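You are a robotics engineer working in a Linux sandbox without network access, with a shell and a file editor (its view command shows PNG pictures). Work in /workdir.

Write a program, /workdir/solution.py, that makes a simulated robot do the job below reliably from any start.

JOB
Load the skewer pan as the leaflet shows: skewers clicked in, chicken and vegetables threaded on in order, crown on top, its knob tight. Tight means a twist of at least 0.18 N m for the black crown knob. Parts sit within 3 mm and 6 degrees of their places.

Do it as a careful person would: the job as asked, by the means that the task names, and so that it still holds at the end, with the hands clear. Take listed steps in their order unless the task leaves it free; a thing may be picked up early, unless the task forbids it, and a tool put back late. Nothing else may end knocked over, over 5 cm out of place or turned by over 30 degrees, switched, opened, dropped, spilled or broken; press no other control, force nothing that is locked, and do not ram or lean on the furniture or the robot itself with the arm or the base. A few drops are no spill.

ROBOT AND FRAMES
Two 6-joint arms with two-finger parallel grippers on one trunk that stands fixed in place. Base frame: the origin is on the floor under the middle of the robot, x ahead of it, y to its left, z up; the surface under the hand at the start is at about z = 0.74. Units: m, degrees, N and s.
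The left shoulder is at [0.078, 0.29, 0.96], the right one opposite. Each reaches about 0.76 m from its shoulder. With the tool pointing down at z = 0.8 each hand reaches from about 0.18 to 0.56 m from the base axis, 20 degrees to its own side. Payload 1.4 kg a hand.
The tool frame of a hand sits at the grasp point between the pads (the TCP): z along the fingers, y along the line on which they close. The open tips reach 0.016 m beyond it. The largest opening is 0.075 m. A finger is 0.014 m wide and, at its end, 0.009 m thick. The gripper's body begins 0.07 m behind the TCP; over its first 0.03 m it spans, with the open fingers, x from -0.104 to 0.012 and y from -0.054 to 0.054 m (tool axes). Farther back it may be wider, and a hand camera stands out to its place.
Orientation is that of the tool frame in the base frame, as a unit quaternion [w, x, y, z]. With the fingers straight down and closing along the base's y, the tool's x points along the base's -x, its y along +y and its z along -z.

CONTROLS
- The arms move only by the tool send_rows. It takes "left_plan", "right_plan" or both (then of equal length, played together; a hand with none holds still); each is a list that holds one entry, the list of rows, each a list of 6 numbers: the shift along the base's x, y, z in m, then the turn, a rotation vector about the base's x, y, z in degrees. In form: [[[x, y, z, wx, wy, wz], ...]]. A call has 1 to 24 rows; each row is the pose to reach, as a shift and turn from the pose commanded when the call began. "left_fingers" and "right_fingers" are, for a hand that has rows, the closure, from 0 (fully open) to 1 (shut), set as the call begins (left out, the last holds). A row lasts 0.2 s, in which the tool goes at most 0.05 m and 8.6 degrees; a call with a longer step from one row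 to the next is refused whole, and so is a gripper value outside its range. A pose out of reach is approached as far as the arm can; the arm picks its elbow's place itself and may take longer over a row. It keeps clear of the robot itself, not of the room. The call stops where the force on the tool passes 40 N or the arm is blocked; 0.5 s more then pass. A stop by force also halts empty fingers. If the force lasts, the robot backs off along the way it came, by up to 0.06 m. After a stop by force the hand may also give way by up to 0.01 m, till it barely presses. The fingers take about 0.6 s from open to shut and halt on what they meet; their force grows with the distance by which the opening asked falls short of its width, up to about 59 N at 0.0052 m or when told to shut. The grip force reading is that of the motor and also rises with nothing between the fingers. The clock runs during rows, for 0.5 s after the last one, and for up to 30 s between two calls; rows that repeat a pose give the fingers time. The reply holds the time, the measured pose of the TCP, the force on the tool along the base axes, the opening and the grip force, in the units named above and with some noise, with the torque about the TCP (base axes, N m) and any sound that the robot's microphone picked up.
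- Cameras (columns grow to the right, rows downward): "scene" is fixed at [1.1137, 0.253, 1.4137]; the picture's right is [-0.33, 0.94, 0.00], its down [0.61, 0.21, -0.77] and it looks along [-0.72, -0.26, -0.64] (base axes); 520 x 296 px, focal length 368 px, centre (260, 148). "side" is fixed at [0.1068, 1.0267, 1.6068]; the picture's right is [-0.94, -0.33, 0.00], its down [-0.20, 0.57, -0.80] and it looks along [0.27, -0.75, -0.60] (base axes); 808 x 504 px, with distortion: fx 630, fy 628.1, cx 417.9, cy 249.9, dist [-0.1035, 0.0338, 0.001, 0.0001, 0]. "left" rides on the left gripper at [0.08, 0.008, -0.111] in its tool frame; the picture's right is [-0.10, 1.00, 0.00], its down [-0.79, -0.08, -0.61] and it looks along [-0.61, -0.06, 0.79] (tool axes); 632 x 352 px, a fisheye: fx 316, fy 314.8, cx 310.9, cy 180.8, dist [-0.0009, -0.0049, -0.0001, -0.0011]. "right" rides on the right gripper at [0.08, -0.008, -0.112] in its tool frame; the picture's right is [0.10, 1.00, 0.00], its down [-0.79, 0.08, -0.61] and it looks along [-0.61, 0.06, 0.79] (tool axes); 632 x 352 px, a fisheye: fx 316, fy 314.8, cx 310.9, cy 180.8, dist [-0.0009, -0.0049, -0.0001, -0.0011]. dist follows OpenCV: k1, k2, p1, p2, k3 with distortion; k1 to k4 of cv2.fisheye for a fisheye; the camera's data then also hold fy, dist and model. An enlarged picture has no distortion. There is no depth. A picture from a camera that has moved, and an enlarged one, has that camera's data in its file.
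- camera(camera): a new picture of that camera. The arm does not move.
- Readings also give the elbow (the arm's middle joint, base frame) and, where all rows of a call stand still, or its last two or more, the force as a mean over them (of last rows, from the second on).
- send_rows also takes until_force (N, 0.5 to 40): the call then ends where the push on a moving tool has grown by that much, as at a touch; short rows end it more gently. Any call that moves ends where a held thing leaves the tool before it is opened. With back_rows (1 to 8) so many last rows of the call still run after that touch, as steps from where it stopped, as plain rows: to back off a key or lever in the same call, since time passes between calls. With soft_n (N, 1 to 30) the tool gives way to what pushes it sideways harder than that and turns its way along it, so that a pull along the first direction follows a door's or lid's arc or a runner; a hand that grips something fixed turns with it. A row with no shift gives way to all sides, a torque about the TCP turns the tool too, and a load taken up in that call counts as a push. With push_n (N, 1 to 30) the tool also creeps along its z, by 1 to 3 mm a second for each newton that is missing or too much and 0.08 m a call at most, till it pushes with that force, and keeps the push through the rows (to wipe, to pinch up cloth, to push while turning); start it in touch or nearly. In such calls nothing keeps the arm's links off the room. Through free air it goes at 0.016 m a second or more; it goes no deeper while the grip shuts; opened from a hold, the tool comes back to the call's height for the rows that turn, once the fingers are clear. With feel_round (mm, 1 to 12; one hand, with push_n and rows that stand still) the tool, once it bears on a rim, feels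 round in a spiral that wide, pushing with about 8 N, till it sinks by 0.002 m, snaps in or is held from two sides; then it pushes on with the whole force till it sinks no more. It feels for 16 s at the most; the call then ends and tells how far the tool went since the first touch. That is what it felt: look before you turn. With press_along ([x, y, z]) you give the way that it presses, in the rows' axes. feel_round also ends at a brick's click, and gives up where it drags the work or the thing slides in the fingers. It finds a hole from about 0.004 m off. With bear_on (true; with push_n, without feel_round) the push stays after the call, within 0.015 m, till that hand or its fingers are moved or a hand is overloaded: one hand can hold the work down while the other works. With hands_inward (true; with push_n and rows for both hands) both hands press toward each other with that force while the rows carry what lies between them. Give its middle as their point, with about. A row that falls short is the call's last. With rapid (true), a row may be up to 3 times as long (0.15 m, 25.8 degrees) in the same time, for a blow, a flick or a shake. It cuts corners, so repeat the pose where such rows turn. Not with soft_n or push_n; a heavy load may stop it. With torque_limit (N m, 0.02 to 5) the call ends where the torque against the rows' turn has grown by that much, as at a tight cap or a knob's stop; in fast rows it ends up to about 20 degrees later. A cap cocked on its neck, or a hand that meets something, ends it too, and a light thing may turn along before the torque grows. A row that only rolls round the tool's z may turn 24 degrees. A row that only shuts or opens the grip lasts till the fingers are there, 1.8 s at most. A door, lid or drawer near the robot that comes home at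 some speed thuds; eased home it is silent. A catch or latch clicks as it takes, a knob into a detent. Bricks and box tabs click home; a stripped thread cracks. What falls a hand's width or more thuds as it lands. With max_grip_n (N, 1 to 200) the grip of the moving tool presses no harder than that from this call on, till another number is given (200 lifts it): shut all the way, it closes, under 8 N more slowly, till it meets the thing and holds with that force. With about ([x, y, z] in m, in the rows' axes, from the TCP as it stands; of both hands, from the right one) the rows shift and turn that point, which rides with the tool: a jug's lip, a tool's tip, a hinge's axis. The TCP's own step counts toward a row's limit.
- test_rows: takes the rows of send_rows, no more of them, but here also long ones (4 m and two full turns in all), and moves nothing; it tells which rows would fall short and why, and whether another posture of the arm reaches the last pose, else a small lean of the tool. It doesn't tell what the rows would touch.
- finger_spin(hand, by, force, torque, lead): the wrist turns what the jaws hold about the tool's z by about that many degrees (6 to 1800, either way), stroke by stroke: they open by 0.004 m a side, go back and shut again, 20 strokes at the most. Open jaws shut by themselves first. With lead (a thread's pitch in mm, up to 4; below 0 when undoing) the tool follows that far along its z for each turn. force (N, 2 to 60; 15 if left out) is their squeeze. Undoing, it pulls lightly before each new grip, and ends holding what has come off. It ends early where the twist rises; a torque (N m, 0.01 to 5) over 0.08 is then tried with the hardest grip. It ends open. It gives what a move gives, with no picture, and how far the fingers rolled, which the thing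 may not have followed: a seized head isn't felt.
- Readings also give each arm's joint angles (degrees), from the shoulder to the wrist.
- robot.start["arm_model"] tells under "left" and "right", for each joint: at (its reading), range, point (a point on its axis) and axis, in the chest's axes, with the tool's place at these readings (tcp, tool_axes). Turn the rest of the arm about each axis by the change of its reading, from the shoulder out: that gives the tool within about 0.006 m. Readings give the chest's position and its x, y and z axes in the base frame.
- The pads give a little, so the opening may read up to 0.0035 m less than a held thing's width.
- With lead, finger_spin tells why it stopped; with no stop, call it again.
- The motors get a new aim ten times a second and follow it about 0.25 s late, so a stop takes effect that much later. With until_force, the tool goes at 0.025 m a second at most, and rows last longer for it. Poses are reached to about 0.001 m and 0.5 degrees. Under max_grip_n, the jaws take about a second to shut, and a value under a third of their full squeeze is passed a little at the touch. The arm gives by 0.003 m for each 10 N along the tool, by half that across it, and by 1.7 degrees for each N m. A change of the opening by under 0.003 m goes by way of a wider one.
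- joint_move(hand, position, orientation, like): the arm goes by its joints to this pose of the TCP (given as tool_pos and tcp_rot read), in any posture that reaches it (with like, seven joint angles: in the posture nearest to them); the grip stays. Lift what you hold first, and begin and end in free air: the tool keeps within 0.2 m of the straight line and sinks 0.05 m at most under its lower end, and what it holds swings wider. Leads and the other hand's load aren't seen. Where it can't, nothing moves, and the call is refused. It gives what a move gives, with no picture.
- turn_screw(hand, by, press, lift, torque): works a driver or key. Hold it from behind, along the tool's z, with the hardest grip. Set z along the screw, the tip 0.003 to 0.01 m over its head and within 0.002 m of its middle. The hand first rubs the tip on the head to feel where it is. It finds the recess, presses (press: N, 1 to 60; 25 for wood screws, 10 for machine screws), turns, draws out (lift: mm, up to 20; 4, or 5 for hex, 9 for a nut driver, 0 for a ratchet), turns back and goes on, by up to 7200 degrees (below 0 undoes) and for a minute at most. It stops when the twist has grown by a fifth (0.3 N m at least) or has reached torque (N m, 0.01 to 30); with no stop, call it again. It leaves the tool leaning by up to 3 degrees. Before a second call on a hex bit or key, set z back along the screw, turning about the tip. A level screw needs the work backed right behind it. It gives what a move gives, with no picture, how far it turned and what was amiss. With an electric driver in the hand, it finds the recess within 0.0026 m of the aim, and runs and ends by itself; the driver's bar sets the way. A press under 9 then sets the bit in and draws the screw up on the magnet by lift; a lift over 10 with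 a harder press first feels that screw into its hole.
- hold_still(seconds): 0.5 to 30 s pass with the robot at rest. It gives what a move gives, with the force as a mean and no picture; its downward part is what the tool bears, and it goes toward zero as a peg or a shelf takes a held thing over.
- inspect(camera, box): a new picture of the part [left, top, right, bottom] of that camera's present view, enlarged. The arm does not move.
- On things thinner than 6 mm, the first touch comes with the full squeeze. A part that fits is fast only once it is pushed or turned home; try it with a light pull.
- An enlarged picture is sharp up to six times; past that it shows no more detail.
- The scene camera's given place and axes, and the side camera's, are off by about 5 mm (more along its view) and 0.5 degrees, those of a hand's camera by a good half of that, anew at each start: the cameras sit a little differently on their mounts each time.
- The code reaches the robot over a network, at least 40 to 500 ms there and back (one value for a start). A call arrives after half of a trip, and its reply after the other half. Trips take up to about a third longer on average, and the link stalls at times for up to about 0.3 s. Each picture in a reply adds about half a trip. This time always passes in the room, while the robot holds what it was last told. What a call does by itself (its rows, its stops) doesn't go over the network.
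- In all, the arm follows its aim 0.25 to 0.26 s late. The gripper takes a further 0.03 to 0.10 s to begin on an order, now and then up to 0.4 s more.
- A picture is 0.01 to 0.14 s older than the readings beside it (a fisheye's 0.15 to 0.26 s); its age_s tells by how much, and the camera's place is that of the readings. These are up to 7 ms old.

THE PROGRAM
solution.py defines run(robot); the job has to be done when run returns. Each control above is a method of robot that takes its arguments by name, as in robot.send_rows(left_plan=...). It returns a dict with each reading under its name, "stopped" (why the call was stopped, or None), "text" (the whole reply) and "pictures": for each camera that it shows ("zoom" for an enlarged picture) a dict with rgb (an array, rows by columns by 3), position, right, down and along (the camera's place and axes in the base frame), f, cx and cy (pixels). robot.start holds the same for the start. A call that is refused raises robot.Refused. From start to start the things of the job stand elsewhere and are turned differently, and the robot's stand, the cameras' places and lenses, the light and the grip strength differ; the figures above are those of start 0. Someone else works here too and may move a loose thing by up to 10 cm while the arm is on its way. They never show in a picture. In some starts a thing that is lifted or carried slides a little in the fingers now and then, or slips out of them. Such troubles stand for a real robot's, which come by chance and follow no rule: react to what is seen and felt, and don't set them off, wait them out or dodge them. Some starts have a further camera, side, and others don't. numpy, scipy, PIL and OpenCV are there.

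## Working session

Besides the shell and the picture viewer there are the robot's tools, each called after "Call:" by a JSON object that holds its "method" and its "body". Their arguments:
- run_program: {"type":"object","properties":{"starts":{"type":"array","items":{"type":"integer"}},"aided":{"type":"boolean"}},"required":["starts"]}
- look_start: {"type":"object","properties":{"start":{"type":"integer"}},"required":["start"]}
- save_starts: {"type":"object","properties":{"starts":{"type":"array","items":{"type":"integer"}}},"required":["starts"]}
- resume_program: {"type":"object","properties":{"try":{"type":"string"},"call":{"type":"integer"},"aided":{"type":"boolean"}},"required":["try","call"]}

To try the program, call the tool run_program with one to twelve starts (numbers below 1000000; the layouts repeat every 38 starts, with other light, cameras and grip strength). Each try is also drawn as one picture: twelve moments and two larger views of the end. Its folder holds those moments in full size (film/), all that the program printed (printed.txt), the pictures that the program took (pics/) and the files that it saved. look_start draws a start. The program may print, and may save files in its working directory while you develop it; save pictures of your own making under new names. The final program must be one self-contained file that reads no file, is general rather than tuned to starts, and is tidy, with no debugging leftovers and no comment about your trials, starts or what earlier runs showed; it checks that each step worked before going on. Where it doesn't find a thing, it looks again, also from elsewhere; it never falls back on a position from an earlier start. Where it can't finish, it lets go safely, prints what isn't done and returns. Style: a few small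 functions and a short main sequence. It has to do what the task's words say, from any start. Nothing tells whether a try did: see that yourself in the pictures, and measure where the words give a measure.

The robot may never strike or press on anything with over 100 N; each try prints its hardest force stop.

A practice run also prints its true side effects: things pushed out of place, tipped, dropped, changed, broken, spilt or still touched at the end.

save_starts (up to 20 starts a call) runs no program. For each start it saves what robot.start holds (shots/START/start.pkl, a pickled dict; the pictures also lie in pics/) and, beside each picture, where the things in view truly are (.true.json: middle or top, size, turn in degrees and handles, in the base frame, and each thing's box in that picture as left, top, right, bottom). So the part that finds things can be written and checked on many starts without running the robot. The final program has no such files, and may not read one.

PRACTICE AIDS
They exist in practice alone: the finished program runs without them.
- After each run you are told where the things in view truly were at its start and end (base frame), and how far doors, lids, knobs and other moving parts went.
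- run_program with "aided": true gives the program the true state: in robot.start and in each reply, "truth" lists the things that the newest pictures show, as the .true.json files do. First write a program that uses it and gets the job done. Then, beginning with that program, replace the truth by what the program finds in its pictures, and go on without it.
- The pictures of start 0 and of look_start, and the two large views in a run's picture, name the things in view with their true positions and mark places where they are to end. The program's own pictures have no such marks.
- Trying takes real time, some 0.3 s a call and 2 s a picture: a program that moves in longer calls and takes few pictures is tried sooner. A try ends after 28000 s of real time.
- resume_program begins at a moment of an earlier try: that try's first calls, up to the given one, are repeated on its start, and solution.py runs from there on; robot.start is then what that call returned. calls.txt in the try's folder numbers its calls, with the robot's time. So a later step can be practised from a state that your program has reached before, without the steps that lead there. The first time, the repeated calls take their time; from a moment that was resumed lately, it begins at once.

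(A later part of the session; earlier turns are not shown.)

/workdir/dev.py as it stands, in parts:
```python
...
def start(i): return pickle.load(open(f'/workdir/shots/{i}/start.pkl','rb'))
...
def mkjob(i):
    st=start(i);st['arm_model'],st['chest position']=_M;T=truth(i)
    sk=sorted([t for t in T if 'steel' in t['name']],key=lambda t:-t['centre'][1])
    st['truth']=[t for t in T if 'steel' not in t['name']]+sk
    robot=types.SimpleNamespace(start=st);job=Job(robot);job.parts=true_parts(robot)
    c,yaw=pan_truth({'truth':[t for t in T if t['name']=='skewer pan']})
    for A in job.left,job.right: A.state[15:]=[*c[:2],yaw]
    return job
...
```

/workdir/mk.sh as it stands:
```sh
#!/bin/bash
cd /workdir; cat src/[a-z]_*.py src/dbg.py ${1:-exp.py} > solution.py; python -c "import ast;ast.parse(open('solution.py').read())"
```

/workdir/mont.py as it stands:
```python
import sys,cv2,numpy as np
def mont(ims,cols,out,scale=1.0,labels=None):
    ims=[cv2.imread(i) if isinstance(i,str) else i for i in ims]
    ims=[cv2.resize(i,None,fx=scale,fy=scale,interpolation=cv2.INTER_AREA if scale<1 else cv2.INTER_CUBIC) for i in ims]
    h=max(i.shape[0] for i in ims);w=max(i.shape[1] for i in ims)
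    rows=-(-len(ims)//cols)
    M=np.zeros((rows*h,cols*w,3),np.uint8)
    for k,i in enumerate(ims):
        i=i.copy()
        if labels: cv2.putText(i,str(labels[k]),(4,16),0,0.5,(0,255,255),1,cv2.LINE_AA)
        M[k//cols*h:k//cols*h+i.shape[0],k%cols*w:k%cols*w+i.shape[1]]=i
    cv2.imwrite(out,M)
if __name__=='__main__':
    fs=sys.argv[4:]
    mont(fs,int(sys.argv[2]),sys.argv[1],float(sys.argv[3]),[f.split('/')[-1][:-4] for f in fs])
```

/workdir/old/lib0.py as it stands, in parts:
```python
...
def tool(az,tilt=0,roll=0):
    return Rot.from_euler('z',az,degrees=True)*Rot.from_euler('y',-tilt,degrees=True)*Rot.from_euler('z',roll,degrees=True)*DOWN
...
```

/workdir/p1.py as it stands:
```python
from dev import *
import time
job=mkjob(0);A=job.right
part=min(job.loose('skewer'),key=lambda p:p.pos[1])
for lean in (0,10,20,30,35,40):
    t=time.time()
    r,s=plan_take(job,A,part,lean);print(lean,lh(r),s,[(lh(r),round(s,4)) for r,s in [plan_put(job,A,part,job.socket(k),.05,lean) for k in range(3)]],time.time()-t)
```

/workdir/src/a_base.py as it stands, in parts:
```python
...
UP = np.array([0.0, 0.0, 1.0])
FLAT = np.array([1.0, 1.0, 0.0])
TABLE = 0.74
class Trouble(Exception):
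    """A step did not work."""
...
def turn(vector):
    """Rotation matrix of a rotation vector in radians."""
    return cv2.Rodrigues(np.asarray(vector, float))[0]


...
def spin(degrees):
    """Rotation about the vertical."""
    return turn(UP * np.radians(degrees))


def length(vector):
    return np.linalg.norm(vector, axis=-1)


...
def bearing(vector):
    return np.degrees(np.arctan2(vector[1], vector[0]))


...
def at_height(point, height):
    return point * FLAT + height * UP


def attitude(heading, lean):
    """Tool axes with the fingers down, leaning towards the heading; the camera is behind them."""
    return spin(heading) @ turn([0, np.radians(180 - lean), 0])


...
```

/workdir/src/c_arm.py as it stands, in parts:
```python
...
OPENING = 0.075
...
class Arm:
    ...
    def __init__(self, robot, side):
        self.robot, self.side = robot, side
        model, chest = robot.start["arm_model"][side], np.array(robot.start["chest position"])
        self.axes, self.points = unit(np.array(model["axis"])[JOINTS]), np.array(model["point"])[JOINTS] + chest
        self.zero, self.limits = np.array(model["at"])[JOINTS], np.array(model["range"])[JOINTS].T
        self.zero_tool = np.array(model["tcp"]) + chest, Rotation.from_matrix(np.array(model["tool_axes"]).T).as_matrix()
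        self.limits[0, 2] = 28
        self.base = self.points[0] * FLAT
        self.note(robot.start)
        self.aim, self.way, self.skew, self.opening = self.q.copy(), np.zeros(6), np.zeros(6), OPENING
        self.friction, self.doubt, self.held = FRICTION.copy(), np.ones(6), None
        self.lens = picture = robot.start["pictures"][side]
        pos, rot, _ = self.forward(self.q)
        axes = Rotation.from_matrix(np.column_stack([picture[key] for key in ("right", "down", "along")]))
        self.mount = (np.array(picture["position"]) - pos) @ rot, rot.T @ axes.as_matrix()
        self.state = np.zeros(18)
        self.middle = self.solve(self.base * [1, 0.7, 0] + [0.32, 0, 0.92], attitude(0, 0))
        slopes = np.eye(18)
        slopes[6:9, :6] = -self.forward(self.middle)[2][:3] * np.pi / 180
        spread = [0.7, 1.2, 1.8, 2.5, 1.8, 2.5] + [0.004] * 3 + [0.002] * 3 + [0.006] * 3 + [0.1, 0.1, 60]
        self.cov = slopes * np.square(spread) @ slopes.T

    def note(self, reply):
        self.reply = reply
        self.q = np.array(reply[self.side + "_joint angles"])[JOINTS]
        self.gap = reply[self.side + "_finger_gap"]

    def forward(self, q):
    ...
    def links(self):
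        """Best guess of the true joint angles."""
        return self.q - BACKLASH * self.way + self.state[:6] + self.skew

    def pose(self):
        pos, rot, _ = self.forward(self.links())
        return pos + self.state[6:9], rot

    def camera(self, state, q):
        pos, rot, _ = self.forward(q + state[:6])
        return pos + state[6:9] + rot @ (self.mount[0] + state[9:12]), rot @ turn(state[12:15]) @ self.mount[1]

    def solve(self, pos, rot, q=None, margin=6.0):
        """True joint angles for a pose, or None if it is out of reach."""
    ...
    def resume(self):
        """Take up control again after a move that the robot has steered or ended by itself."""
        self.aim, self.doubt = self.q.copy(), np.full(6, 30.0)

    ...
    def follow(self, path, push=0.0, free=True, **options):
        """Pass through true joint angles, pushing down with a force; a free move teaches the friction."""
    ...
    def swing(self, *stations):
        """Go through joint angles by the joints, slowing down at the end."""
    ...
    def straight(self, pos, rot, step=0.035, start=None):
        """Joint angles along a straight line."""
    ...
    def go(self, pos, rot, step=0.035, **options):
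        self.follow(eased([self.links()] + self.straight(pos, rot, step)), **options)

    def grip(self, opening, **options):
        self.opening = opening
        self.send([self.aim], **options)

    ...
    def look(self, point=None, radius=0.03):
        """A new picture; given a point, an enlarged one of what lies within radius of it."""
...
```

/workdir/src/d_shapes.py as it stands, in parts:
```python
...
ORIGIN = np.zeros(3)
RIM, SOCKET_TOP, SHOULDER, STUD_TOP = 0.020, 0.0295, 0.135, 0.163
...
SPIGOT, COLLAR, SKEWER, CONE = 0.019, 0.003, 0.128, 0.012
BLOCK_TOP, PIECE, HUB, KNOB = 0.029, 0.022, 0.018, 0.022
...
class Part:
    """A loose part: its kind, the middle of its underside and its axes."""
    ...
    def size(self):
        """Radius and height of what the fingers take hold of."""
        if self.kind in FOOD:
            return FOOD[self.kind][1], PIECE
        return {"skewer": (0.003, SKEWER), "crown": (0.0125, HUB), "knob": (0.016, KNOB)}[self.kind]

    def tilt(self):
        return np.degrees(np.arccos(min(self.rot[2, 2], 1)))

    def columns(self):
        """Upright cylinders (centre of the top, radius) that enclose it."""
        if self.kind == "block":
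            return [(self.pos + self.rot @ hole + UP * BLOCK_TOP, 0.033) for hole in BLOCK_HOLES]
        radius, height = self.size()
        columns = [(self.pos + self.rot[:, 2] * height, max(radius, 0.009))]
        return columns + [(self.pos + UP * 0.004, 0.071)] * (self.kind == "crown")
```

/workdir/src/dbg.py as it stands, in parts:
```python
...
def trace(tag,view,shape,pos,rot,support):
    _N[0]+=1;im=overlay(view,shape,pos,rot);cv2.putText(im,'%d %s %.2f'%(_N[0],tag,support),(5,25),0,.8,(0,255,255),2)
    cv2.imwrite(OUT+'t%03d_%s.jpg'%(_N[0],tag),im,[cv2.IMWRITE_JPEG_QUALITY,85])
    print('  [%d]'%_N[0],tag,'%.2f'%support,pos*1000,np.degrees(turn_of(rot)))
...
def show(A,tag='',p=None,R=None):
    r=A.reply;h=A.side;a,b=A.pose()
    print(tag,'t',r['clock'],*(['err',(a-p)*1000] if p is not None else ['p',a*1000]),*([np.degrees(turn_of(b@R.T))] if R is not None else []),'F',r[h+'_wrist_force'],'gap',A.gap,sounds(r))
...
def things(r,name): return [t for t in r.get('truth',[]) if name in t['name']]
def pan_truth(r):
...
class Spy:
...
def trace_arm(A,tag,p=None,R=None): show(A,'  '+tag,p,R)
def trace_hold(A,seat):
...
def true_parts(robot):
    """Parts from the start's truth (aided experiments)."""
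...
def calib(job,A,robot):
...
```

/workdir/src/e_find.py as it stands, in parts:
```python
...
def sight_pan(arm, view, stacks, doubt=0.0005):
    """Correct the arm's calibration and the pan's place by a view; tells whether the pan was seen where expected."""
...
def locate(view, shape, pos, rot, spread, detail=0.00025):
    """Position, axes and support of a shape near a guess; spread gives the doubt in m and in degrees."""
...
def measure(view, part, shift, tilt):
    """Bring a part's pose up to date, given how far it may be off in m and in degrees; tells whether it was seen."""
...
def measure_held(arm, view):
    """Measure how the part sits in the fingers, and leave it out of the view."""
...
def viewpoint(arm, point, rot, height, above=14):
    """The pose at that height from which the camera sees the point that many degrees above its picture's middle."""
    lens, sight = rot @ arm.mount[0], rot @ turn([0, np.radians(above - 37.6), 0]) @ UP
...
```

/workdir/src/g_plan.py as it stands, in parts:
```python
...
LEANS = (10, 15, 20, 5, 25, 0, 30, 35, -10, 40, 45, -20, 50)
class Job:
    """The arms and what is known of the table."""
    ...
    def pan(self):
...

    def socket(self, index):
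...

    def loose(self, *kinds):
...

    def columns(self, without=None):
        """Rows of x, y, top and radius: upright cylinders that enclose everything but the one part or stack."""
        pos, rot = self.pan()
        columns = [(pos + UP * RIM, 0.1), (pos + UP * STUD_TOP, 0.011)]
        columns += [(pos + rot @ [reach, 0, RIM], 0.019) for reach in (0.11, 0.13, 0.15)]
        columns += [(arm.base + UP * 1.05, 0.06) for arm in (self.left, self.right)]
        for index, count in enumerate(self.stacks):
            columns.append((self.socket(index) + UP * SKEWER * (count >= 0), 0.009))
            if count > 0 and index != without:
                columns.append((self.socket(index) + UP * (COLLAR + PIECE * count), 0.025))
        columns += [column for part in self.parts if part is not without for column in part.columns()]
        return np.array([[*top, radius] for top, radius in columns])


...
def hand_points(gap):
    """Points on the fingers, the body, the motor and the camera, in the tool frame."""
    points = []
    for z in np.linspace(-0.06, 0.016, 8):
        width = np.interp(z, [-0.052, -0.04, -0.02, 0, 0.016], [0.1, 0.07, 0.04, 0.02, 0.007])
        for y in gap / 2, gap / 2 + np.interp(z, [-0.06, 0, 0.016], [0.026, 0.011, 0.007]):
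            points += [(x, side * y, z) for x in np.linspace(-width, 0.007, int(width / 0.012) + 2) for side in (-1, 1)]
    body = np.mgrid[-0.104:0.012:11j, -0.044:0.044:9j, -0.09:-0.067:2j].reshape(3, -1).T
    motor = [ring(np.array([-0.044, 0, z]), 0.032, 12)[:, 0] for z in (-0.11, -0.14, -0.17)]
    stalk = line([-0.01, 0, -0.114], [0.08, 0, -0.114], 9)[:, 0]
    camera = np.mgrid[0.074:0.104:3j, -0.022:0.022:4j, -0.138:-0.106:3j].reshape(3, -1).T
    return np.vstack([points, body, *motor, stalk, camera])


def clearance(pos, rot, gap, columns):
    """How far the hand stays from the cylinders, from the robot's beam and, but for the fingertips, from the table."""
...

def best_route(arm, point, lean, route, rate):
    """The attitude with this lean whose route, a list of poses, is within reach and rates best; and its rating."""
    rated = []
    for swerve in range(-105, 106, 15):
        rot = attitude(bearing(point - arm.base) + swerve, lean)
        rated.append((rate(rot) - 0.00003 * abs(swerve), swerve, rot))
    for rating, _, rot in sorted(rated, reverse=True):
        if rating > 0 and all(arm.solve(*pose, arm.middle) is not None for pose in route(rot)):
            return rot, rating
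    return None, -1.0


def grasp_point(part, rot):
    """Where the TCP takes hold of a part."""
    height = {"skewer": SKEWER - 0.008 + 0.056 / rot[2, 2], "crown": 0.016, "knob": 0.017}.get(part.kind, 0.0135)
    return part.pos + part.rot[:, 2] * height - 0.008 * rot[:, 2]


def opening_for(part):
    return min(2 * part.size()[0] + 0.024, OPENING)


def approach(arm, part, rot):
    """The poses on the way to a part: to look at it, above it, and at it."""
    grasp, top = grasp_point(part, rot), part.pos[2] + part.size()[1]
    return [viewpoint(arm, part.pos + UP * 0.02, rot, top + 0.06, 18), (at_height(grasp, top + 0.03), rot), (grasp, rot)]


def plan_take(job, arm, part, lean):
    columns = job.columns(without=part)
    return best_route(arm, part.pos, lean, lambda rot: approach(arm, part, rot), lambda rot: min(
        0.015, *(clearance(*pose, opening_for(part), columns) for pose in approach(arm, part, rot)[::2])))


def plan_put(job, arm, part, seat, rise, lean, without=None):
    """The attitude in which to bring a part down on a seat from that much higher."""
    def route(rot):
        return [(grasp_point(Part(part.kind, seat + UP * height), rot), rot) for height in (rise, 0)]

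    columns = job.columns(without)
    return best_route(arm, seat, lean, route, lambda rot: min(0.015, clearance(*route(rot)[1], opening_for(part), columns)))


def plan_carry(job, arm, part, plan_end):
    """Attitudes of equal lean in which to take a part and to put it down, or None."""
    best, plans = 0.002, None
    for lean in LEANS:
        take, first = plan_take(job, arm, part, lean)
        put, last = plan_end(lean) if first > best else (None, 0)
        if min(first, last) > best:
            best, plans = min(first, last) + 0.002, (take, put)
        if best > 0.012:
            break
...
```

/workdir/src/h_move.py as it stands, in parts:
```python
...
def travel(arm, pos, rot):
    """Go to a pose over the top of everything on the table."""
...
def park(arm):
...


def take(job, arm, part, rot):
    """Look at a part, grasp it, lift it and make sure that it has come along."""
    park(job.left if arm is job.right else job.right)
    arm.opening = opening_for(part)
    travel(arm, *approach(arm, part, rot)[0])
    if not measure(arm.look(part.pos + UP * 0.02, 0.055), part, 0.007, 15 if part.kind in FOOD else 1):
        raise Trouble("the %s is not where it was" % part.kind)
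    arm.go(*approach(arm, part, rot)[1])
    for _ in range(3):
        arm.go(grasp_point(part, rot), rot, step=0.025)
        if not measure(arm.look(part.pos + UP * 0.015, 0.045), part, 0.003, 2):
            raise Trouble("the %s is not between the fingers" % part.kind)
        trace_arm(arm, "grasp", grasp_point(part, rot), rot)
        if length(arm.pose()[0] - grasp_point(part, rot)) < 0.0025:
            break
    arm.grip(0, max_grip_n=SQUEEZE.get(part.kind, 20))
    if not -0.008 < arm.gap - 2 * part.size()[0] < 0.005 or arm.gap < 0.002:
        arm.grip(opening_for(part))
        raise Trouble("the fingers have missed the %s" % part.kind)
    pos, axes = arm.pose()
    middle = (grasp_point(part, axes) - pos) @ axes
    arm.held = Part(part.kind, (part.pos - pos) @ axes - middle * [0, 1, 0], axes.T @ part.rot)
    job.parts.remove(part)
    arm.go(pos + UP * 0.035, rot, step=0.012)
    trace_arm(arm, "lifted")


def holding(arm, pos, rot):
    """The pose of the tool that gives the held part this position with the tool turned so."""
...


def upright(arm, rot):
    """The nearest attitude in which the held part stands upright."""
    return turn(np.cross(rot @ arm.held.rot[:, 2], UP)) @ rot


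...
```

```bash
cd /workdir && python - <<'E'
s=open('src/g_plan.py').read()
s=s.replace("(pos + UP * STUD_TOP, 0.011)]","(pos + UP * STUD_TOP, 0.006)]").replace("(count >= 0), 0.009))","(count >= 0), 0.006))")
s=s.replace("for z in np.linspace(-0.06, 0.016, 8):","for z in np.linspace(-0.06, 0.016, 9):").replace("int(width / 0.012) + 2","int(width / 0.009) + 2")
s=s.replace("np.mgrid[-0.104:0.012:11j, -0.044:0.044:9j, -0.09:-0.067:2j]","np.mgrid[-0.104:0.01:15j, -0.042:0.042:11j, -0.087:-0.067:2j]")
s=s.replace("np.mgrid[0.074:0.104:3j, -0.022:0.022:4j, -0.138:-0.106:3j]","np.mgrid[0.074:0.104:4j, -0.022:0.022:6j, -0.138:-0.106:2j]").replace("[0.08, 0, -0.114], 9)","[0.08, 0, -0.114], 11)")
s=s.replace('''    """Where the TCP takes hold of a part."""
    height = {"skewer": SKEWER - 0.008 + 0.056 / rot[2, 2], "crown": 0.016, "knob": 0.017}.get(part.kind, 0.0135)
''','''    """Where the TCP takes hold of a part; of a skewer so far down that the camera still sees its foot."""
    depth = np.interp(np.degrees(np.arcsin(-rot[2, 0])), [20, 30, 40], [0.053, 0.06, 0.075])
    height = {"skewer": SKEWER - depth, "crown": 0.016, "knob": 0.017}.get(part.kind, 0.0135)
''')
open('src/g_plan.py','w').write(s)
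s=open('src/d_shapes.py').read()
s=s.replace("max(radius, 0.009)","max(radius, 0.006)")
open('src/d_shapes.py','w').write(s)
E
python p1.py
```

```text
0 (0, -33) 0.0132 [((0, -75), 0.0123), (None, -1.0), (None, -1.0)] 0.842724084854126
10 (10, -33) 0.012803588737573259 [((10, -30), np.float64(0.0133)), (None, -1.0), (None, -1.0)] 0.7222020626068115
20 (20, -63) 0.00806803217307496 [((20, -30), 0.0136), (None, -1.0), ((20, 26), 0.015)] 0.28766751289367676
30 (30, 102) 0.010099711050385134 [((30, 30), np.float64(0.0145)), ((30, 1), np.float64(0.0088)), ((30, 26), np.float64(0.015))] 0.13751554489135742
35 (35, 87) 0.010241283477880348 [((35, 30), 0.0145), ((35, 46), np.float64(0.0007)), ((35, 26), 0.015)] 0.20194268226623535
40 (40, 72) 0.008562249475510876 [((40, 15), 0.015), ((40, 61), np.float64(0.0083)), ((40, 11), 0.0145)] 0.20305299758911133
```

```bash
cd /workdir && ./mk.sh
```

```text
(no output)
```

Call:
{"method": "run_program", "body": {"starts": [0], "aided": true}}

```text
start 0: the program ran to its end; ended at 206 s after 120 calls; force stops 0; side effects: none; picture: runs/022_start0/film.png
truly, at the start (base frame, m): skewer pan middle [0.551, -0.165, 0.821], turned -97.0 degrees; squash round middle [0.5, 0.166, 0.761], turned -84.0 degrees; chicken chunk middle [0.444, 0.419, 0.751], turned -33.0 degrees; courgette round middle [0.292, 0.334, 0.757], turned 111.0 degrees; carrot round middle [0.559, 0.088, 0.751], turned -105.0 degrees; courgette round middle [0.441, 0.076, 0.761], turned 95.0 degrees; chicken chunk middle [0.634, 0.079, 0.751], turned 67.0 degrees; courgette round middle [0.299, 0.163, 0.758], turned 1.0 degrees; squash round middle [0.385, 0.182, 0.761], turned -118.0 degrees; carrot round middle [0.511,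 0.236, 0.761], turned -61.0 degrees; chicken chunk middle [0.479, 0.359, 0.761], turned -90.0 degrees; carrot round middle [0.28, 0.022, 0.751], turned 40.0 degrees; squash round middle [0.355, 0.007, 0.751], turned -80.0 degrees; three-armed crown middle [0.347, -0.294, 0.749], turned -76.0 degrees; steel skewer middle [0.325, -0.064, 0.823], turned -72.0 degrees; steel skewer middle [0.339, -0.107, 0.823], turned -72.0 degrees
truly, at the end (base frame, m): skewer pan middle [0.551, -0.165, 0.821], turned -97.0 degrees; squash round middle [0.5, 0.166, 0.761], turned -84.0 degrees; chicken chunk middle [0.444, 0.419, 0.751], turned -33.0 degrees; courgette round middle [0.292, 0.334, 0.757], turned 111.0 degrees; carrot round middle [0.559, 0.088, 0.751], turned -105.0 degrees; courgette round middle [0.441, 0.076, 0.761], turned 95.0 degrees; chicken chunk middle [0.634, 0.079, 0.751], turned 67.0 degrees; courgette round middle [0.299, 0.163, 0.758], turned 1.0 degrees; squash round middle [0.385, 0.182, 0.761], turned -118.0 degrees; carrot round middle [0.511, 0.236, 0.761], turned -61.0 degrees; chicken chunk middle [0.479, 0.359, 0.761], turned -90.0 degrees; carrot round middle [0.28, 0.022, 0.751], turned 40.0 degrees; squash round middle [0.355, 0.007, 0.751], turned -80.0 degrees; three-armed crown middle [0.347, -0.294, 0.749], turned -76.0 degrees; steel skewer middle [0.518, -0.181, 0.823], turned -149.0 degrees; steel skewer middle [0.531, -0.074, 0.823], turned -155.0 degrees
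r 0.95 [ 520.0 -180.5  796.4] [ -0.5   1.5 -71.8]
  [60] pan 0.73 [ 556.6 -131.0  740.1] [  0.1   0.0 -97.3]
  hold t 175.6 off [ 1.0 -0.2 26.9] tilt [ 1.5 -0.4] in hand [14.9  1.0 84.1] F [-0.8, 0.9, 2.5] gap 0.0048
  [61] skewer 0.95 [ 517.8 -179.3  787.0] [ -0.5   1.1 -72.1]
  [62] pan 1.00 [ 556.8 -130.6  740.6] [  0.1  -0.1 -97.2]
  hold t 178.3 off [-1.5  0.8 17.1] tilt [ 1.2 -0.2] in hand [14.7  1.0 84.9] F [13.9, 2.8, 0.9] gap 0.0048
  [63] skewer 0.96 [ 517.4 -179.3  787.4] [ -0.3   0.6 -72.0]
  [64] pan 0.99 [ 556.3 -130.5  740.0] [ -0.0   0.0 -97.2]
  hold t 180.8 off [-1.5  0.7 18.0] tilt [ 0.6 -0.1] in hand [14.6  1.0 85.4] F [12.6, 2.3, -0.3] gap 0.0048
  [65] skewer 0.95 [ 518.0 -179.1  787.9] [ -0.3   0.4 -72.0]
  [66] pan 0.93 [ 556.9 -130.4  740.4] [  0.1  -0.0 -97.2]
  hold t 182.9 off [-1.5  0.8 18.1] tilt [ 0.5 -0.0] in hand [14.4  1.0 85.7] F [11.9, 2.5, 0.1] gap 0.0048
  [67] skewer 0.95 [ 517.5 -180.0  786.9] [ -0.4   0.4 -72.0]
  [68] pan 0.97 [ 556.2 -131.4  739.4] [ -0.1   0.0 -97.2]
  hold t 185.2 off [-1.3  0.7 17.9] tilt [0.4 0.1] in hand [14.2  1.0 86.1] F [11.8, 1.8, -0.3] gap 0.0048
  [69] skewer 0.90 [ 518.6 -179.3  781.8] [ -0.2  -0.2 -72.1]
  [70] pan 0.84 [ 557.4 -130.7  740.3] [  0.1  -0.0 -97.2]
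  hold t 187.9 off [-1.2  0.7 12.1] tilt [0.0 0.3] in hand [14.1  1.0 86.3] F [14.1, 2.8, 0.4] gap 0.0048
  [71] skewer 0.93 [ 518.9 -179.7  773.1] [ -0.0  -0.6 -72.0]
  [72] pan 0.00 [ 556.2 -130.8  739.5] [ -0.1   0.1 -97.2]
  hold t 191.1 off [-0.5  0.4  3.6] tilt [-0.4  0.4] in hand [14.1  1.1 86.5] F [12.5, 5.0, 0.9] gap 0.0048
   SOUND 112 ['heard: snap']
  [73] skewer 0.89 [ 518.0 -180.1  771.2] [ -0.1  -0.7 -72.0]
  [74] pan 0.00 [ 556.2 -130.8  739.5] [ -0.1   0.1 -97.2]
  hold t 193.5 off [-1.5  0.1  1.7] tilt [-0.5  0.5] in hand [14.1  0.9 86.8] F [13.1, 4.6, 6.1] gap 0.0048
    push 5 lag [-0.6  0.1  1.9 -1.6  1.2 -1.0]
  [75] skewer 0.88 [ 518.6 -179.6  771.5] [  0.1  -0.8 -71.9]
  [76] pan 0.00 [ 556.2 -130.8  739.5] [ -0.1   0.1 -97.2]
  hold t 195.6 off [-0.8  0.6  2.0] tilt [-0.7  0.4] in hand [14.1  0.9 87.0] F [-2.1, 1.5, 4.6] gap 0.0048
[{'name': 'steel skewer', 'centre': [0.518, -0.181, 0.823], 'size': [0.021, 0.021, 0.147], 'yaw': -149.0, 'tilt': 0, 'foot_top_z': [0.75, 0.897]}, {'name': 'steel skewer', 'centre': [0.531, -0.074, 0.823], 'size': [0.021, 0.021, 0.147], 'yaw': -155.0, 'tilt': 0, 'foot_top_z': [0.75, 0.897]}] (array([ 0.6, -0.1,  0.7]), -97.0) [ 519.4 -180.2  769.5] [0.5 1.7 1.0 1.3 1.0 0.9]
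```

```bash
cd /workdir; grep -v '^  \[' runs/022_start0/printed.txt | cut -c1-150 | head -64; grep ' pan ' runs/022_start0/printed.txt | awk '{printf "%s%s ",$1,$3}'
```

```text
True [ 0.0 -0.1  0.0  0.4  0.4 -0.8] [ 1.2  2.1  0.6 -1.2  0.6  0.0] [ 0.1 -0.2 -0.1] [ 2.5 -0.4] -0.22406571804923203
plan 1 [(30, 102), (30, 1)]
  grasp t 40.4 err [-3.7  1.4  0.9] [0.1 0.2 0.3] F [-0.3, -0.4, 4.0] gap 0.0301 []
  grasp t 42.8 err [1.1 1.4 0.9] [ 0.3 -0.3  0.0] F [-7.4, 0.0, 1.4] gap 0.0301 []
  lifted t 46.8 p [ 355.8 -154.0  876.8] F [-0.6, 1.5, -5.0] gap 0.0041 []
  hold t 56.4 off [-2.6 -0.2 22.4] tilt [0.9 0.6] in hand [34.9  0.8 67.1] F [-14.1, -4.7, -2.1] gap 0.0045
  hold t 59.2 off [-3.6 -0.5 20.6] tilt [0.8 0.3] in hand [35.0  0.9 66.7] F [17.6, 6.7, 2.1] gap 0.0045
  hold t 61.9 off [ 0.1 -0.5 17.7] tilt [0.3 0.1] in hand [35.1  1.0 66.5] F [3.3, 2.1, -3.1] gap 0.0045
  hold t 64.7 off [ 0.2 -0.4 11.9] tilt [0.4 0.1] in hand [35.1  1.0 66.2] F [16.7, 6.7, -0.4] gap 0.0045
   SOUND 33 ['heard: snap']
  hold t 67.7 off [1.4 0.3 2.7] tilt [ 0.1 -0.1] in hand [35.0  1.0 66.1] F [15.3, 5.9, 0.4] gap 0.0045
  hold t 70.9 off [0.8 0.4 2.0] tilt [ 0.0 -0.1] in hand [35.0  1.0 65.9] F [12.0, 4.6, 4.0] gap 0.0045
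    push 5 lag [-0.4  0.2  2.1  1.1  1.0  1.1]
  hold t 73.8 off [0.2 0.4 0.5] tilt [ 0.1 -0.0] in hand [34.9  1.0 65.9] F [2.8, 2.1, 14.9] gap 0.0045
    push 10 lag [-0.4  6.1  2.7  3.4  0.7  1.1]
  hold t 76.5 off [-0.1  0.4  1.0] tilt [0.5 0.1] in hand [34.6  1.0 65.7] F [-10.8, -2.3, 14.7] gap 0.0045
    push 15 lag [-0.4  7.1  3.9  6.2  0.4  1.0]
  hold t 79.2 off [-4.0 -0.9 -3.2] tilt [0.5 0.1] in hand [34.5  0.9 65.7] F [8.2, 3.5, 18.2] gap 0.0045
    push 20 lag [-0.4  6.9  4.1  8.0  0.0  0.8]
  hold t 83.1 off [1.6 0.9 2.4] tilt [-0.5 -0.1] in hand [34.2  0.9 65.7] F [-8.5, -1.4, 2.5] gap 0.0045
  hold t 86.4 off [-0.1  0.2  0.9] tilt [-0.3 -0.2] in hand [34.1  1.0 65.7] F [-21.0, -5.3, -4.5] gap 0.0045
    pull -3 lag [-0.4  0.7 -1.2 -0.5  1.3 -1.2]
  hold t 89.2 off [-0.5  0.1  1.5] tilt [-0.3 -0.2] in hand [34.1  1.1 65.6] F [-0.7, 0.8, -0.5] gap 0.0045
    pull -6 lag [-0.4 -0.5  0.1 -4.2  1.5 -1.1]
[{'name': 'steel skewer', 'centre': [0.325, -0.064, 0.823], 'size': [0.021, 0.021, 0.147], 'yaw': -71.0, 'tilt': 0, 'foot_top_z': [0.75, 0.897]}, {'na
plan 2 [(30, 110), (30, 26)]
  grasp t 113.0 err [-3.5 -1.6  3.9] [ 0.2  0.2 -0.0] F [1.1, -1.5, 3.7] gap 0.0305 []
  grasp t 115.3 err [2.2 0.6 3.7] [ 0.3 -0.2 -0.1] F [-6.8, -3.6, 0.4] gap 0.0305 []
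  grasp t 117.3 err [-1.8 -1.2  0.0] [ 0.1  0.2 -0.1] F [1.0, -2.4, 3.6] gap 0.0305 []
  lifted t 121.5 p [ 341.2 -111.6  876.5] F [1.5, 0.0, -6.0] gap 0.0045 []
  hold t 131.0 off [-1.2 -0.4 25.0] tilt [0.8 0.3] in hand [33.3  1.0 66.0] F [-9.8, -4.0, -0.6] gap 0.0045
  hold t 133.3 off [-0.7 -0.1 18.7] tilt [ 0.5 -0.0] in hand [33.1  1.0 65.7] F [11.2, 6.4, -2.1] gap 0.0045
  hold t 135.9 off [ 0.2  0.2 11.2] tilt [ 0.1 -0.3] in hand [33.2  1.0 65.6] F [9.2, 4.4, -1.4] gap 0.0045
  hold t 138.6 off [ 0.8 -0.2  1.3] tilt [ 0.1 -0.3] in hand [33.3  1.0 65.5] F [-0.6, 1.3, 4.8] gap 0.0045
   SOUND 77 ['heard: snap']
  hold t 141.0 off [-1.5  4.0  0.3] tilt [ 0.3 -0.4] in hand [33.2  1.0 65.3] F [-0.7, -2.2, 9.1] gap 0.0045
    push 5 lag [ 0.5  3.5  2.1  1.1  1.1 -1.2]
  hold t 143.3 off [0.9 3.1 1.3] tilt [-0.1 -0.3] in hand [33.2  1.1 65.3] F [-1.8, 0.7, 5.1] gap 0.0045
[{'name': 'steel skewer', 'centre': [0.324, -0.064, 0.823], 'size': [0.021, 0.021, 0.147], 'yaw': -71.0, 'tilt': 0, 'foot_top_z': [0.75, 0.897]}, {'na
plan 0 [(10, 42), (10, -30)]
  grasp t 159.1 err [-0.7 -2.2  1.4] [ 0.1 -0.3  0.1] F [-2.2, -0.5, 2.4] gap 0.0303 []
  grasp t 161.2 err [ 0.1 -1.4  2.4] [-0.2 -0.1  0.1] F [-7.1, -4.5, 0.2] gap 0.0303 []
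  grasp t 163.2 err [ 1.2 -0.2  2.3] [ 0.0 -0.1 -0.3] F [-1.4, 0.9, 4.0] gap 0.0303 []
  lifted t 167.4 p [324.1 -65.9 887.7] F [0.0, 1.5, -5.9] gap 0.0048 []
  hold t 175.6 off [ 1.0 -0.2 26.9] tilt [ 1.5 -0.4] in hand [14.9  1.0 84.1] F [-0.8, 0.9, 2.5] gap 0.0048
  hold t 178.3 off [-1.5  0.8 17.1] tilt [ 1.2 -0.2] in hand [14.7  1.0 84.9] F [13.9, 2.8, 0.9] gap 0.0048
  hold t 180.8 off [-1.5  0.7 18.0] tilt [ 0.6 -0.1] in hand [14.6  1.0 85.4] F [12.6, 2.3, -0.3] gap 0.0048
  hold t 182.9 off [-1.5  0.8 18.1] tilt [ 0.5 -0.0] in hand [14.4  1.0 85.7] F [11.9, 2.5, 0.1] gap 0.0048
  hold t 185.2 off [-1.3  0.7 17.9] tilt [0.4 0.1] in hand [14.2  1.0 86.1] F [11.8, 1.8, -0.3] gap 0.0048
  hold t 187.9 off [-1.2  0.7 12.1] tilt [0.0 0.3] in hand [14.1  1.0 86.3] F [14.1, 2.8, 0.4] gap 0.0048
  hold t 191.1 off [-0.5  0.4  3.6] tilt [-0.4  0.4] in hand [14.1  1.1 86.5] F [12.5, 5.0, 0.9] gap 0.0048
   SOUND 112 ['heard: snap']
  hold t 193.5 off [-1.5  0.1  1.7] tilt [-0.5  0.5] in hand [14.1  0.9 86.8] F [13.1, 4.6, 6.1] gap 0.0048
    push 5 lag [-0.6  0.1  1.9 -1.6  1.2 -1.0]
  hold t 195.6 off [-0.8  0.6  2.0] tilt [-0.7  0.4] in hand [14.1  0.9 87.0] F [-2.1, 1.5, 4.6] gap 0.0048
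[{'name': 'steel skewer', 'centre': [0.518, -0.181, 0.823], 'size': [0.021, 0.021, 0.147], 'yaw': -149.0, 'tilt': 0, 'foot_top_z': [0.75, 0.897]}, {'n
[1]0.73 [2]0.57 [3]0.62 [4]0.61 [5]0.49 [10]0.62 [12]0.69 [14]0.65 [16]0.76 [18]0.84 [20]0.48 [22]0.47 [24]0.85 [26]0.84 [28]0.40 [30]0.41 [32]0.89 [34]0.80 [40]0.54 [42]0.53 [44]0.53 [46]0.82 [48]0.59 [50]0.41 [52]0.49 [58]0.65 [60]0.73 [62]1.00 [64]0.99 [66]0.93 [68]0.97 [70]0.84 [72]0.00 [74]0.00 [76]0.00 
```

```bash
cd /workdir && python - <<'E'
s=open('src/g_plan.py').read()
s=s[:s.index("def best_route")]+'''def grasp_point(part, rot):
    """Where the TCP takes hold of a part; of a skewer so far down that the camera still sees its foot."""
    depth = np.interp(np.degrees(np.arcsin(-rot[2, 0])), [20, 30, 40], [0.053, 0.06, 0.075])
    height = {"skewer": SKEWER - depth, "crown": 0.016, "knob": 0.017}.get(part.kind, 0.0135)
    return part.pos + part.rot[:, 2] * height - 0.008 * rot[:, 2]


def opening_for(part):
    return min(2 * part.size()[0] + 0.024, OPENING)


def approach(arm, part, rot):
    """The poses on the way to a part: to look at it, above it, and at it."""
    grasp, top = grasp_point(part, rot), part.pos[2] + part.size()[1]
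    return [viewpoint(arm, part.pos + UP * 0.02, rot, top + 0.06, 18), (at_height(grasp, top + 0.03), rot), (grasp, rot)]


def taking(job, arm, part):
    """A leg is a function that gives for an attitude the poses to reach and the room that they leave."""
    def leg(rot):
        poses = approach(arm, part, rot)
        return poses, min(clearance(*pose, opening_for(part), columns) for pose in poses[::2])

    columns = job.columns(without=part)
    return leg


def putting(job, part, seat, rise, without=None):
    """The leg that brings a part down on a seat from that much higher."""
    def leg(rot):
        pos = grasp_point(Part(part.kind, seat), rot)
        return [(pos + UP * rise, rot), (pos, rot)], clearance(pos, rot, opening_for(part) - 0.008, columns)

    columns = job.columns(without)
    return leg


def best_heading(arm, point, lean, leg):
    """Of the attitudes with this lean in which a leg is within reach, the roomiest; and its rating."""
    rated = []
    for swerve in range(-105, 106, 15):
        rot = attitude(bearing(point - arm.base) + swerve, lean)
        poses, room = leg(rot)
        rated.append((min(room, 0.015) - 0.00003 * abs(swerve), swerve, rot, poses))
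    for rating, _, rot, poses in sorted(rated, reverse=True):
        if rating > 0 and all(arm.solve(*pose, arm.middle) is not None for pose in poses):
            return rot, rating
    return None, 0.0


def plan(arm, *stages, leans=LEANS):
    """For each stage, a point and a leg, an attitude; all lean alike, so that a part stays level. None if in vain."""
    best, attitudes = 0.001, None
    for lean in leans:
        found = []
        for point, leg in stages:
            if best < 0.011 and all(rating > best for _, rating in found):
                found.append(best_heading(arm, point, lean, leg))
        if found and min(rating for _, rating in found) > best:
            best, attitudes = min(rating for _, rating in found) + 0.002, [rot for rot, _ in found]
    return attitudes
'''
open('src/g_plan.py','w').write(s)
s=open('src/c_arm.py').read()
s=s.replace("""        self.reply = reply
""","""        self.reply = reply
        self.heard += " ".join(text for text in reply.get("text", "").split("\\n") if text.startswith("heard"))
""").replace("self.robot, self.side = robot, side","self.robot, self.side, self.heard = robot, side, \"\"")
open('src/c_arm.py','w').write(s)
s=open('src/h_move.py').read()
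s=s.replace("< 0.0025:\n            break","< 0.004:\n            break")
s=s[:s.index("def upright")]+'''def upright(job, arm, rot):
    """The nearest attitude in which the held part stands upright, the crown with its eyelets over the skewers."""
    rot = turn(np.cross(rot @ arm.held.rot[:, 2], UP)) @ rot
    twist = bearing(job.pan()[1][:, 0]) - bearing(rot @ arm.held.rot[:, 0])
    return spin((twist + 60) % 120 - 60) @ rot if arm.held.kind == "crown" else rot


def offset(arm, seat):
    pos, rot = arm.pose()
    return pos + rot @ arm.held.pos - seat


def check(job, arm, close=True):
    """See the held part and the pan in one picture."""
    view = arm.look(offset(arm, -UP * 0.005), 0.07 if arm.held.kind == "crown" else 0.05) if close else arm.look()
    measure_held(arm, view)
    if not sight_pan(arm, view, job.stacks, 0.0003 if close else 0.002) and not close:
        raise Trouble("the pan is not where it was")


def slip_on(job, seat, rot, entry, depth, tolerance):
    """Line the held part up over seat() and lower it; it meets its counterpart at entry, and is in after depth.

    Returns the attitude of the tool.
    """
    arm = job.right
    travel(arm, *holding(arm, seat() + UP * (entry + 0.03), rot))
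    check(job, arm, close=False)
    for _ in range(5):
        for count, height in enumerate([0.014] + [0.007] * 4):
            rot = upright(job, arm, rot)
            arm.go(*holding(arm, seat() + UP * (entry + height), rot), step=0.012)
            check(job, arm)
            trace_hold(arm, seat() + UP * entry)
            if count and length(offset(arm, seat()) * FLAT) < tolerance:
                break
        arm.go(*holding(arm, seat() + UP * (entry - depth), rot), step=0.004, free=False)
        check(job, arm)
        trace_hold(arm, seat() + UP * entry)
        if offset(arm, seat())[2] < entry - depth / 2 and length(offset(arm, seat()) * FLAT) < 0.0035:
            return rot
        arm.go(*holding(arm, offset(arm, -UP * (depth + 0.012)), rot), step=0.012)
    raise Trouble("the %s does not go on" % arm.held.kind)


def press(arm, seat, rot, force):
    arm.follow(arm.straight(*holding(arm, seat, rot))[-1:] * 2, push=force, free=False)


def let_go(arm):
    """Ease off and open the fingers where they are."""
    arm.follow([arm.links()], free=False)
    arm.grip(min(arm.gap + 0.016, OPENING))
    arm.held = None


def rise(arm, height):
    pos, rot = arm.pose()
    arm.go(at_height(pos, height), rot, step=0.025)


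def set_down(job, arm, spot, rot):
    """Put the held part on the table."""
    held = arm.held
    sag = held.size()[0] * length((rot @ held.rot[:, 2]) * FLAT)
    travel(arm, *holding(arm, spot + UP * 0.05, rot))
    arm.go(*holding(arm, spot + UP * (0.002 + sag), rot), step=0.015, free=False)
    part = Part(held.kind, at_height(offset(arm, ORIGIN), TABLE), spin(bearing(arm.pose()[1] @ held.rot[:, 0])))
    let_go(arm)
    job.parts.append(part)
    rise(arm, TABLE + 0.07)
    return part
'''
open('src/h_move.py','w').write(s)
E
cat > src/j_steps.py <<'E'


# ---------------------------------------------------------------- the steps of the leaflet

LAYERS = [("courgette", "squash", "chicken"), ("chicken", "carrot", "courgette"),
          ("carrot", "courgette", "squash"), ("squash", "chicken", "carrot")]


def fetch(job, kind, seat, rise, without=None):
    """Take a part of this kind in the right hand; returns the attitude in which to bring it to the seat."""
    arm = job.right
    parts = sorted(job.loose(kind), key=lambda part: length(part.pos - arm.base))
    if not parts:
        raise Trouble("no %s is found" % kind)
    for part in parts:
        stages = (part.pos, taking(job, arm, part)), (seat, putting(job, part, seat, rise, without))
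        attitudes = part.tilt() < 8 and plan(arm, *stages, leans=LEANS[:8])
        if attitudes:
            trace_plan(kind, attitudes)
            take(job, arm, part, attitudes[0])
            return attitudes[1]
    pass_over(job, parts)
    return fetch(job, kind, seat, rise, without)


def pass_over(job, parts):
    """Lay one of these parts flat on a free spot where the right hand gets at it."""
    spot = SPOT
    for part in parts:
        for arm in job.left, job.right:
            attitudes = plan(arm, (part.pos, taking(job, arm, part)), (spot, putting(job, part, spot, 0.05, part)))
            if attitudes:
                trace_plan("pass " + arm.side, attitudes)
                take(job, arm, part, attitudes[0])
                return set_down(job, arm, spot, attitudes[1])
    raise Trouble("no %s is within reach" % parts[0].kind)


def click_in(job, index):
    arm, seat = job.right, lambda: job.socket(index)
    rot = fetch(job, "skewer", seat(), 0.05)
    arm.heard = ""
    rot = slip_on(job, seat, rot, SPIGOT, 0.012, 0.0013)
    for force in 3, 6, 10, 14:
        if "snap" not in arm.heard:
            press(arm, seat(), rot, force)
    if "snap" not in arm.heard:
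        raise Trouble("the skewer does not click in")
    let_go(arm)
    job.stacks[index] = 0
    rise(arm, TABLE + 0.18)


def thread(job, index, kind):
    arm, seat = job.right, lambda: job.socket(index) + UP * (COLLAR + PIECE * job.stacks[index])
    entry = SKEWER - COLLAR - PIECE * job.stacks[index]
    rot = fetch(job, kind, seat() + UP * (entry - 0.04), 0.07, index)
    rot = slip_on(job, seat, rot, entry, 0.024, 0.002)
    columns, height = job.columns(index), entry - 0.024
    while height > 0.006 and clearance(*holding(arm, seat() + UP * (height - 0.003), rot), 0.066, columns) > 0.003:
        height -= 0.003
    trace_arm(arm, "drop %.3f" % height)
    arm.go(*holding(arm, seat() + UP * height, rot), step=0.012, free=False)
    let_go(arm)
    piece = Part(kind, seat())
    seen = measure(arm.look(seat() + UP * 0.015, 0.045), piece, 0.003, 2)
    trace_arm(arm, "seated %s %s" % (seen, (piece.pos - seat()) * 1000))
    job.stacks[index] += 1
    rise(arm, TABLE + 0.185)


def put_crown(job):
    arm, seat = job.right, lambda: job.pan()[0] + UP * SHOULDER
    crown = job.loose("crown")[0]
    first, last = taking(job, arm, crown), putting(job, crown, seat(), 0.06)

    def turned(rot):
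        twist = bearing(job.pan()[1][:, 0]) - bearing(crown.rot[:, 0])
        swerve = bearing(-rot[:, 0]) + twist - bearing(seat() - arm.base)
        return spin(twist - 120 * round(swerve / 120)) @ rot

    def leg(rot):
        (poses, room), (more, space) = first(rot), last(turned(rot))
        return poses + more, min(room, space)

    attitudes = plan(arm, (crown.pos, leg))
    trace_plan("crown", [attitudes[0], turned(attitudes[0])])
    rot = turned(attitudes[0])
    take(job, arm, crown, attitudes[0])
    rot = slip_on(job, seat, rot, STUD_TOP - SHOULDER, 0.016, 0.0012)
    press(arm, seat(), rot, 2)
    check(job, arm)
    trace_hold(arm, seat())
    let_go(arm)
    rise(arm, TABLE + 0.2)
E
cat >> src/dbg.py <<'E'
def lh(r): return (round(np.degrees(np.arcsin(-r[2,0]))),round(bearing(-r[:,0]))) if r is not None else None
def trace_plan(tag,rots): print('plan',tag,[lh(r) for r in rots])
E
cat > exp.py <<'E'
SPOT=np.array([.30,.0,TABLE])
def run(robot):
    global SPOT
    robot=Spy(robot);job=Job(robot);A=job.right
    c,_=pan_truth(robot.start);zero=abs(c[0]-.557)<.002
    park(job.left);calib(job,A,robot);job.parts=true_parts(robot)
    if zero:
        park(A);calib(job,job.left,robot);SPOT=np.array([.37,.09,TABLE])
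        for k in np.argsort([-length(job.socket(k)-A.base) for k in range(3)]): click_in(job,k)
        for layer in LAYERS[:2]:
            for k in range(3):
                thread(job,k,layer[k])
                robot.camera(camera='scene');print([(t['name'],t['centre'],t['tilt']) for t in robot.last['truth'] if t['centre'][2]>.77],A.friction)
    else:
        for k in range(3): click_in(job,k)
        put_crown(job)
        robot.camera(camera='scene');print(things(robot.last,'crown'))
        knob=Part('knob',KN);job.parts.append(knob)
        A.swing(A.solve(*viewpoint(A,KN,attitude(bearing(KN-A.base),0),.96),A.middle));v=A.look(KN,.06)
        knob.pos,knob.rot,s=max((locate(v,knob_shape,KN,spin(a),[.01,.01,.002,.3,.3,5],.0005) for a in range(0,60,10)),key=lambda f:f[2]);trace('knob',v,knob_shape,knob.pos,knob.rot,s)
        seat=lambda:job.pan()[0]+UP*(SHOULDER+HUB)
        r0,rot=plan(A,(knob.pos,taking(job,A,knob)),(seat(),putting(job,knob,seat(),.04)),leans=[0]);trace_plan('knob',[r0,rot])
        take(job,A,knob,r0)
        travel(A,*holding(A,seat()+UP*.04,rot));check(job,A,False)
        for count,height in enumerate([.024]+[.017]*4):
            rot=upright(job,A,rot);A.go(*holding(A,seat()+UP*height,rot),step=.012);check(job,A);trace_hold(A,seat())
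            if count and length(offset(A,seat())*FLAT)<.001: break
        A.go(*holding(A,seat()+UP*.002,rot),step=.004,free=False);check(job,A);trace_hold(A,seat())
        for n in range(5):
            r=robot.finger_spin(hand='right',by=720,force=15,torque=.25,lead=1);A.note(r);A.resume();show(A,'spin')
            A.look(seat(),.04);robot.camera(camera='scene');print(things(robot.last,'knob'),pan_truth(robot.last)[1])
        A.held=None;rise(A,.96)
    park(A)
E
python - <<'E'
from dev import *
im=start(20)['pictures']['scene']['rgb'];cv2.imwrite('pics/m.png',np.vstack([cv2.resize(start(20)['pictures'][c]['rgb'][:,:,::-1],(1264,704)) for c in ('right',)]))
E
```

```text
(no output)
```

View /workdir/pics/m.png

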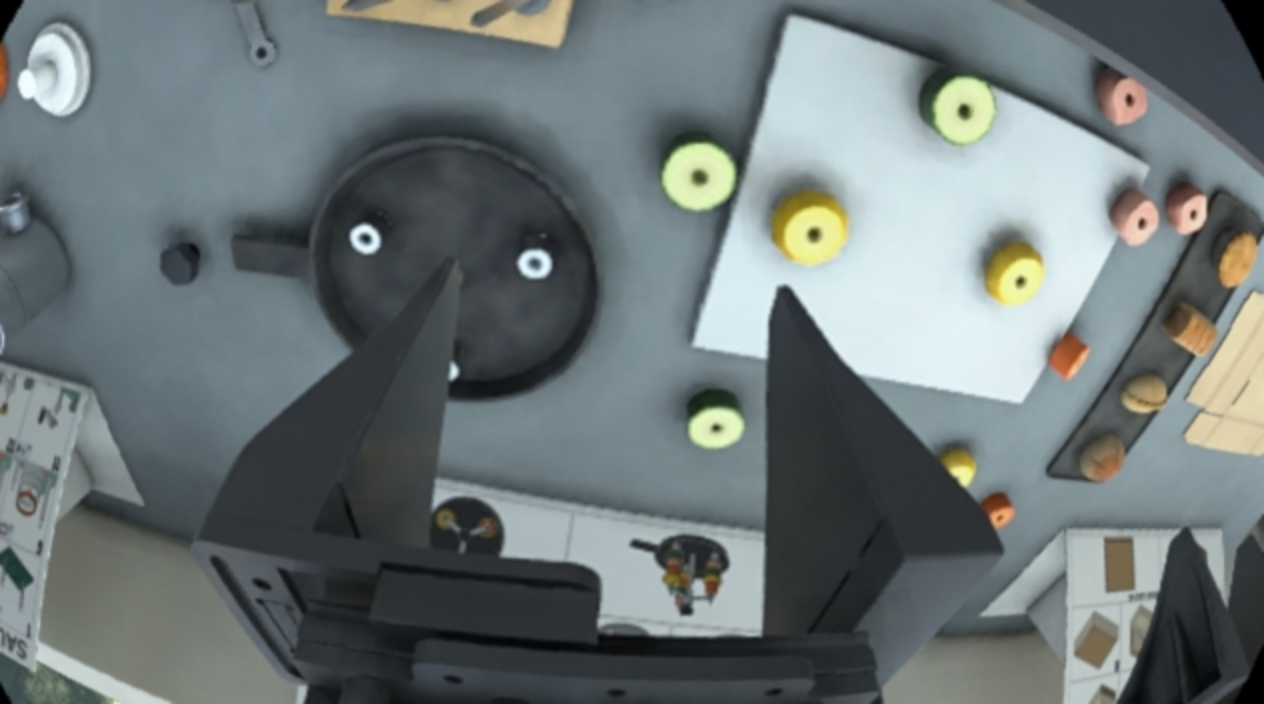

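```bash
cd /workdir && python - <<'E'
from dev import *
cv2.imwrite('pics/m.png',start(24)['pictures']['right']['rgb'][:,:,::-1])
import time
for i in (0,24):
    job=mkjob(i);A=job.right;t=time.time()
    for k in range(3):
        part=min(job.loose('skewer'),key=lambda p:length(p.pos-A.base));seat=job.socket(k)
        r=plan(A,(part.pos,taking(job,A,part)),(seat,putting(job,part,seat,.05)),leans=LEANS[:8]);print(i,k,r and [lh(x) for x in r],time.time()-t);job.parts.remove(part);job.stacks[k]=0
    for k in range(3):
        for part in job.loose(LAYERS[0][k]):
            seat=job.socket(k)+UP*(SKEWER-.04)
            r=plan(A,(part.pos,taking(job,A,part)),(seat,putting(job,part,seat,.07,k)),leans=LEANS[:8]);print(i,k,part.kind,part.pos,r and [lh(x) for x in r],time.time()-t)
E
```

```text
0 0 [(10, -33), (10, -15)] 0.040197134017944336
0 1 [(30, 110), (30, 1)] 1.5864081382751465
0 2 [(20, 42), (20, 26)] 1.9095542430877686
0 0 courgette [0.29 0.33 0.75] None 3.1243515014648438
0 0 courgette [0.44 0.08 0.75] [(20, 45), (20, 30)] 3.572941780090332
0 0 courgette [0.30 0.16 0.75] [(15, 63), (15, 30)] 3.843716859817505
0 1 squash [0.50 0.17 0.75] None 5.479017972946167
0 1 squash [0.39 0.18 0.75] [(35, 56), (35, 1)] 7.054900646209717
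0 1 squash [0.35 0.01 0.74] [(35, 91), (35, 1)] 8.549116611480713
0 2 chicken [0.44 0.42 0.74] None 10.303085803985596
0 2 chicken [0.63 0.08 0.74] None 11.88726806640625
0 2 chicken [0.48 0.36 0.75] None 13.366434574127197
24 0 [(10, -51), (10, 3)] 0.02500772476196289
24 1 [(10, -57), (10, 11)] 0.04938697814941406
24 2 [(10, 40), (10, 19)] 0.06898784637451172
24 0 courgette [0.61 0.18 0.74] None 1.8673546314239502
24 0 courgette [0.53 0.29 0.74] None 3.4627909660339355
24 0 courgette [0.52 0.04 0.74] [(25, 37), (25, 33)] 4.310735464096069
24 1 squash [0.42 0.16 0.75] [(25, 52), (25, 11)] 5.1562659740448
24 1 squash [0.31 0.22 0.75] [(25, 64), (25, 11)] 6.028280258178711
24 1 squash [ 0.57 -0.06  0.74] [(25, 26), (25, 11)] 6.923005819320679
24 2 chicken [0.15 0.13 0.74] None 6.967323064804077
24 2 chicken [0.21 0.31 0.74] None 7.02406907081604
24 2 chicken [0.23 0.17 0.75] [(10, 69), (10, 79)] 7.059995889663696
```

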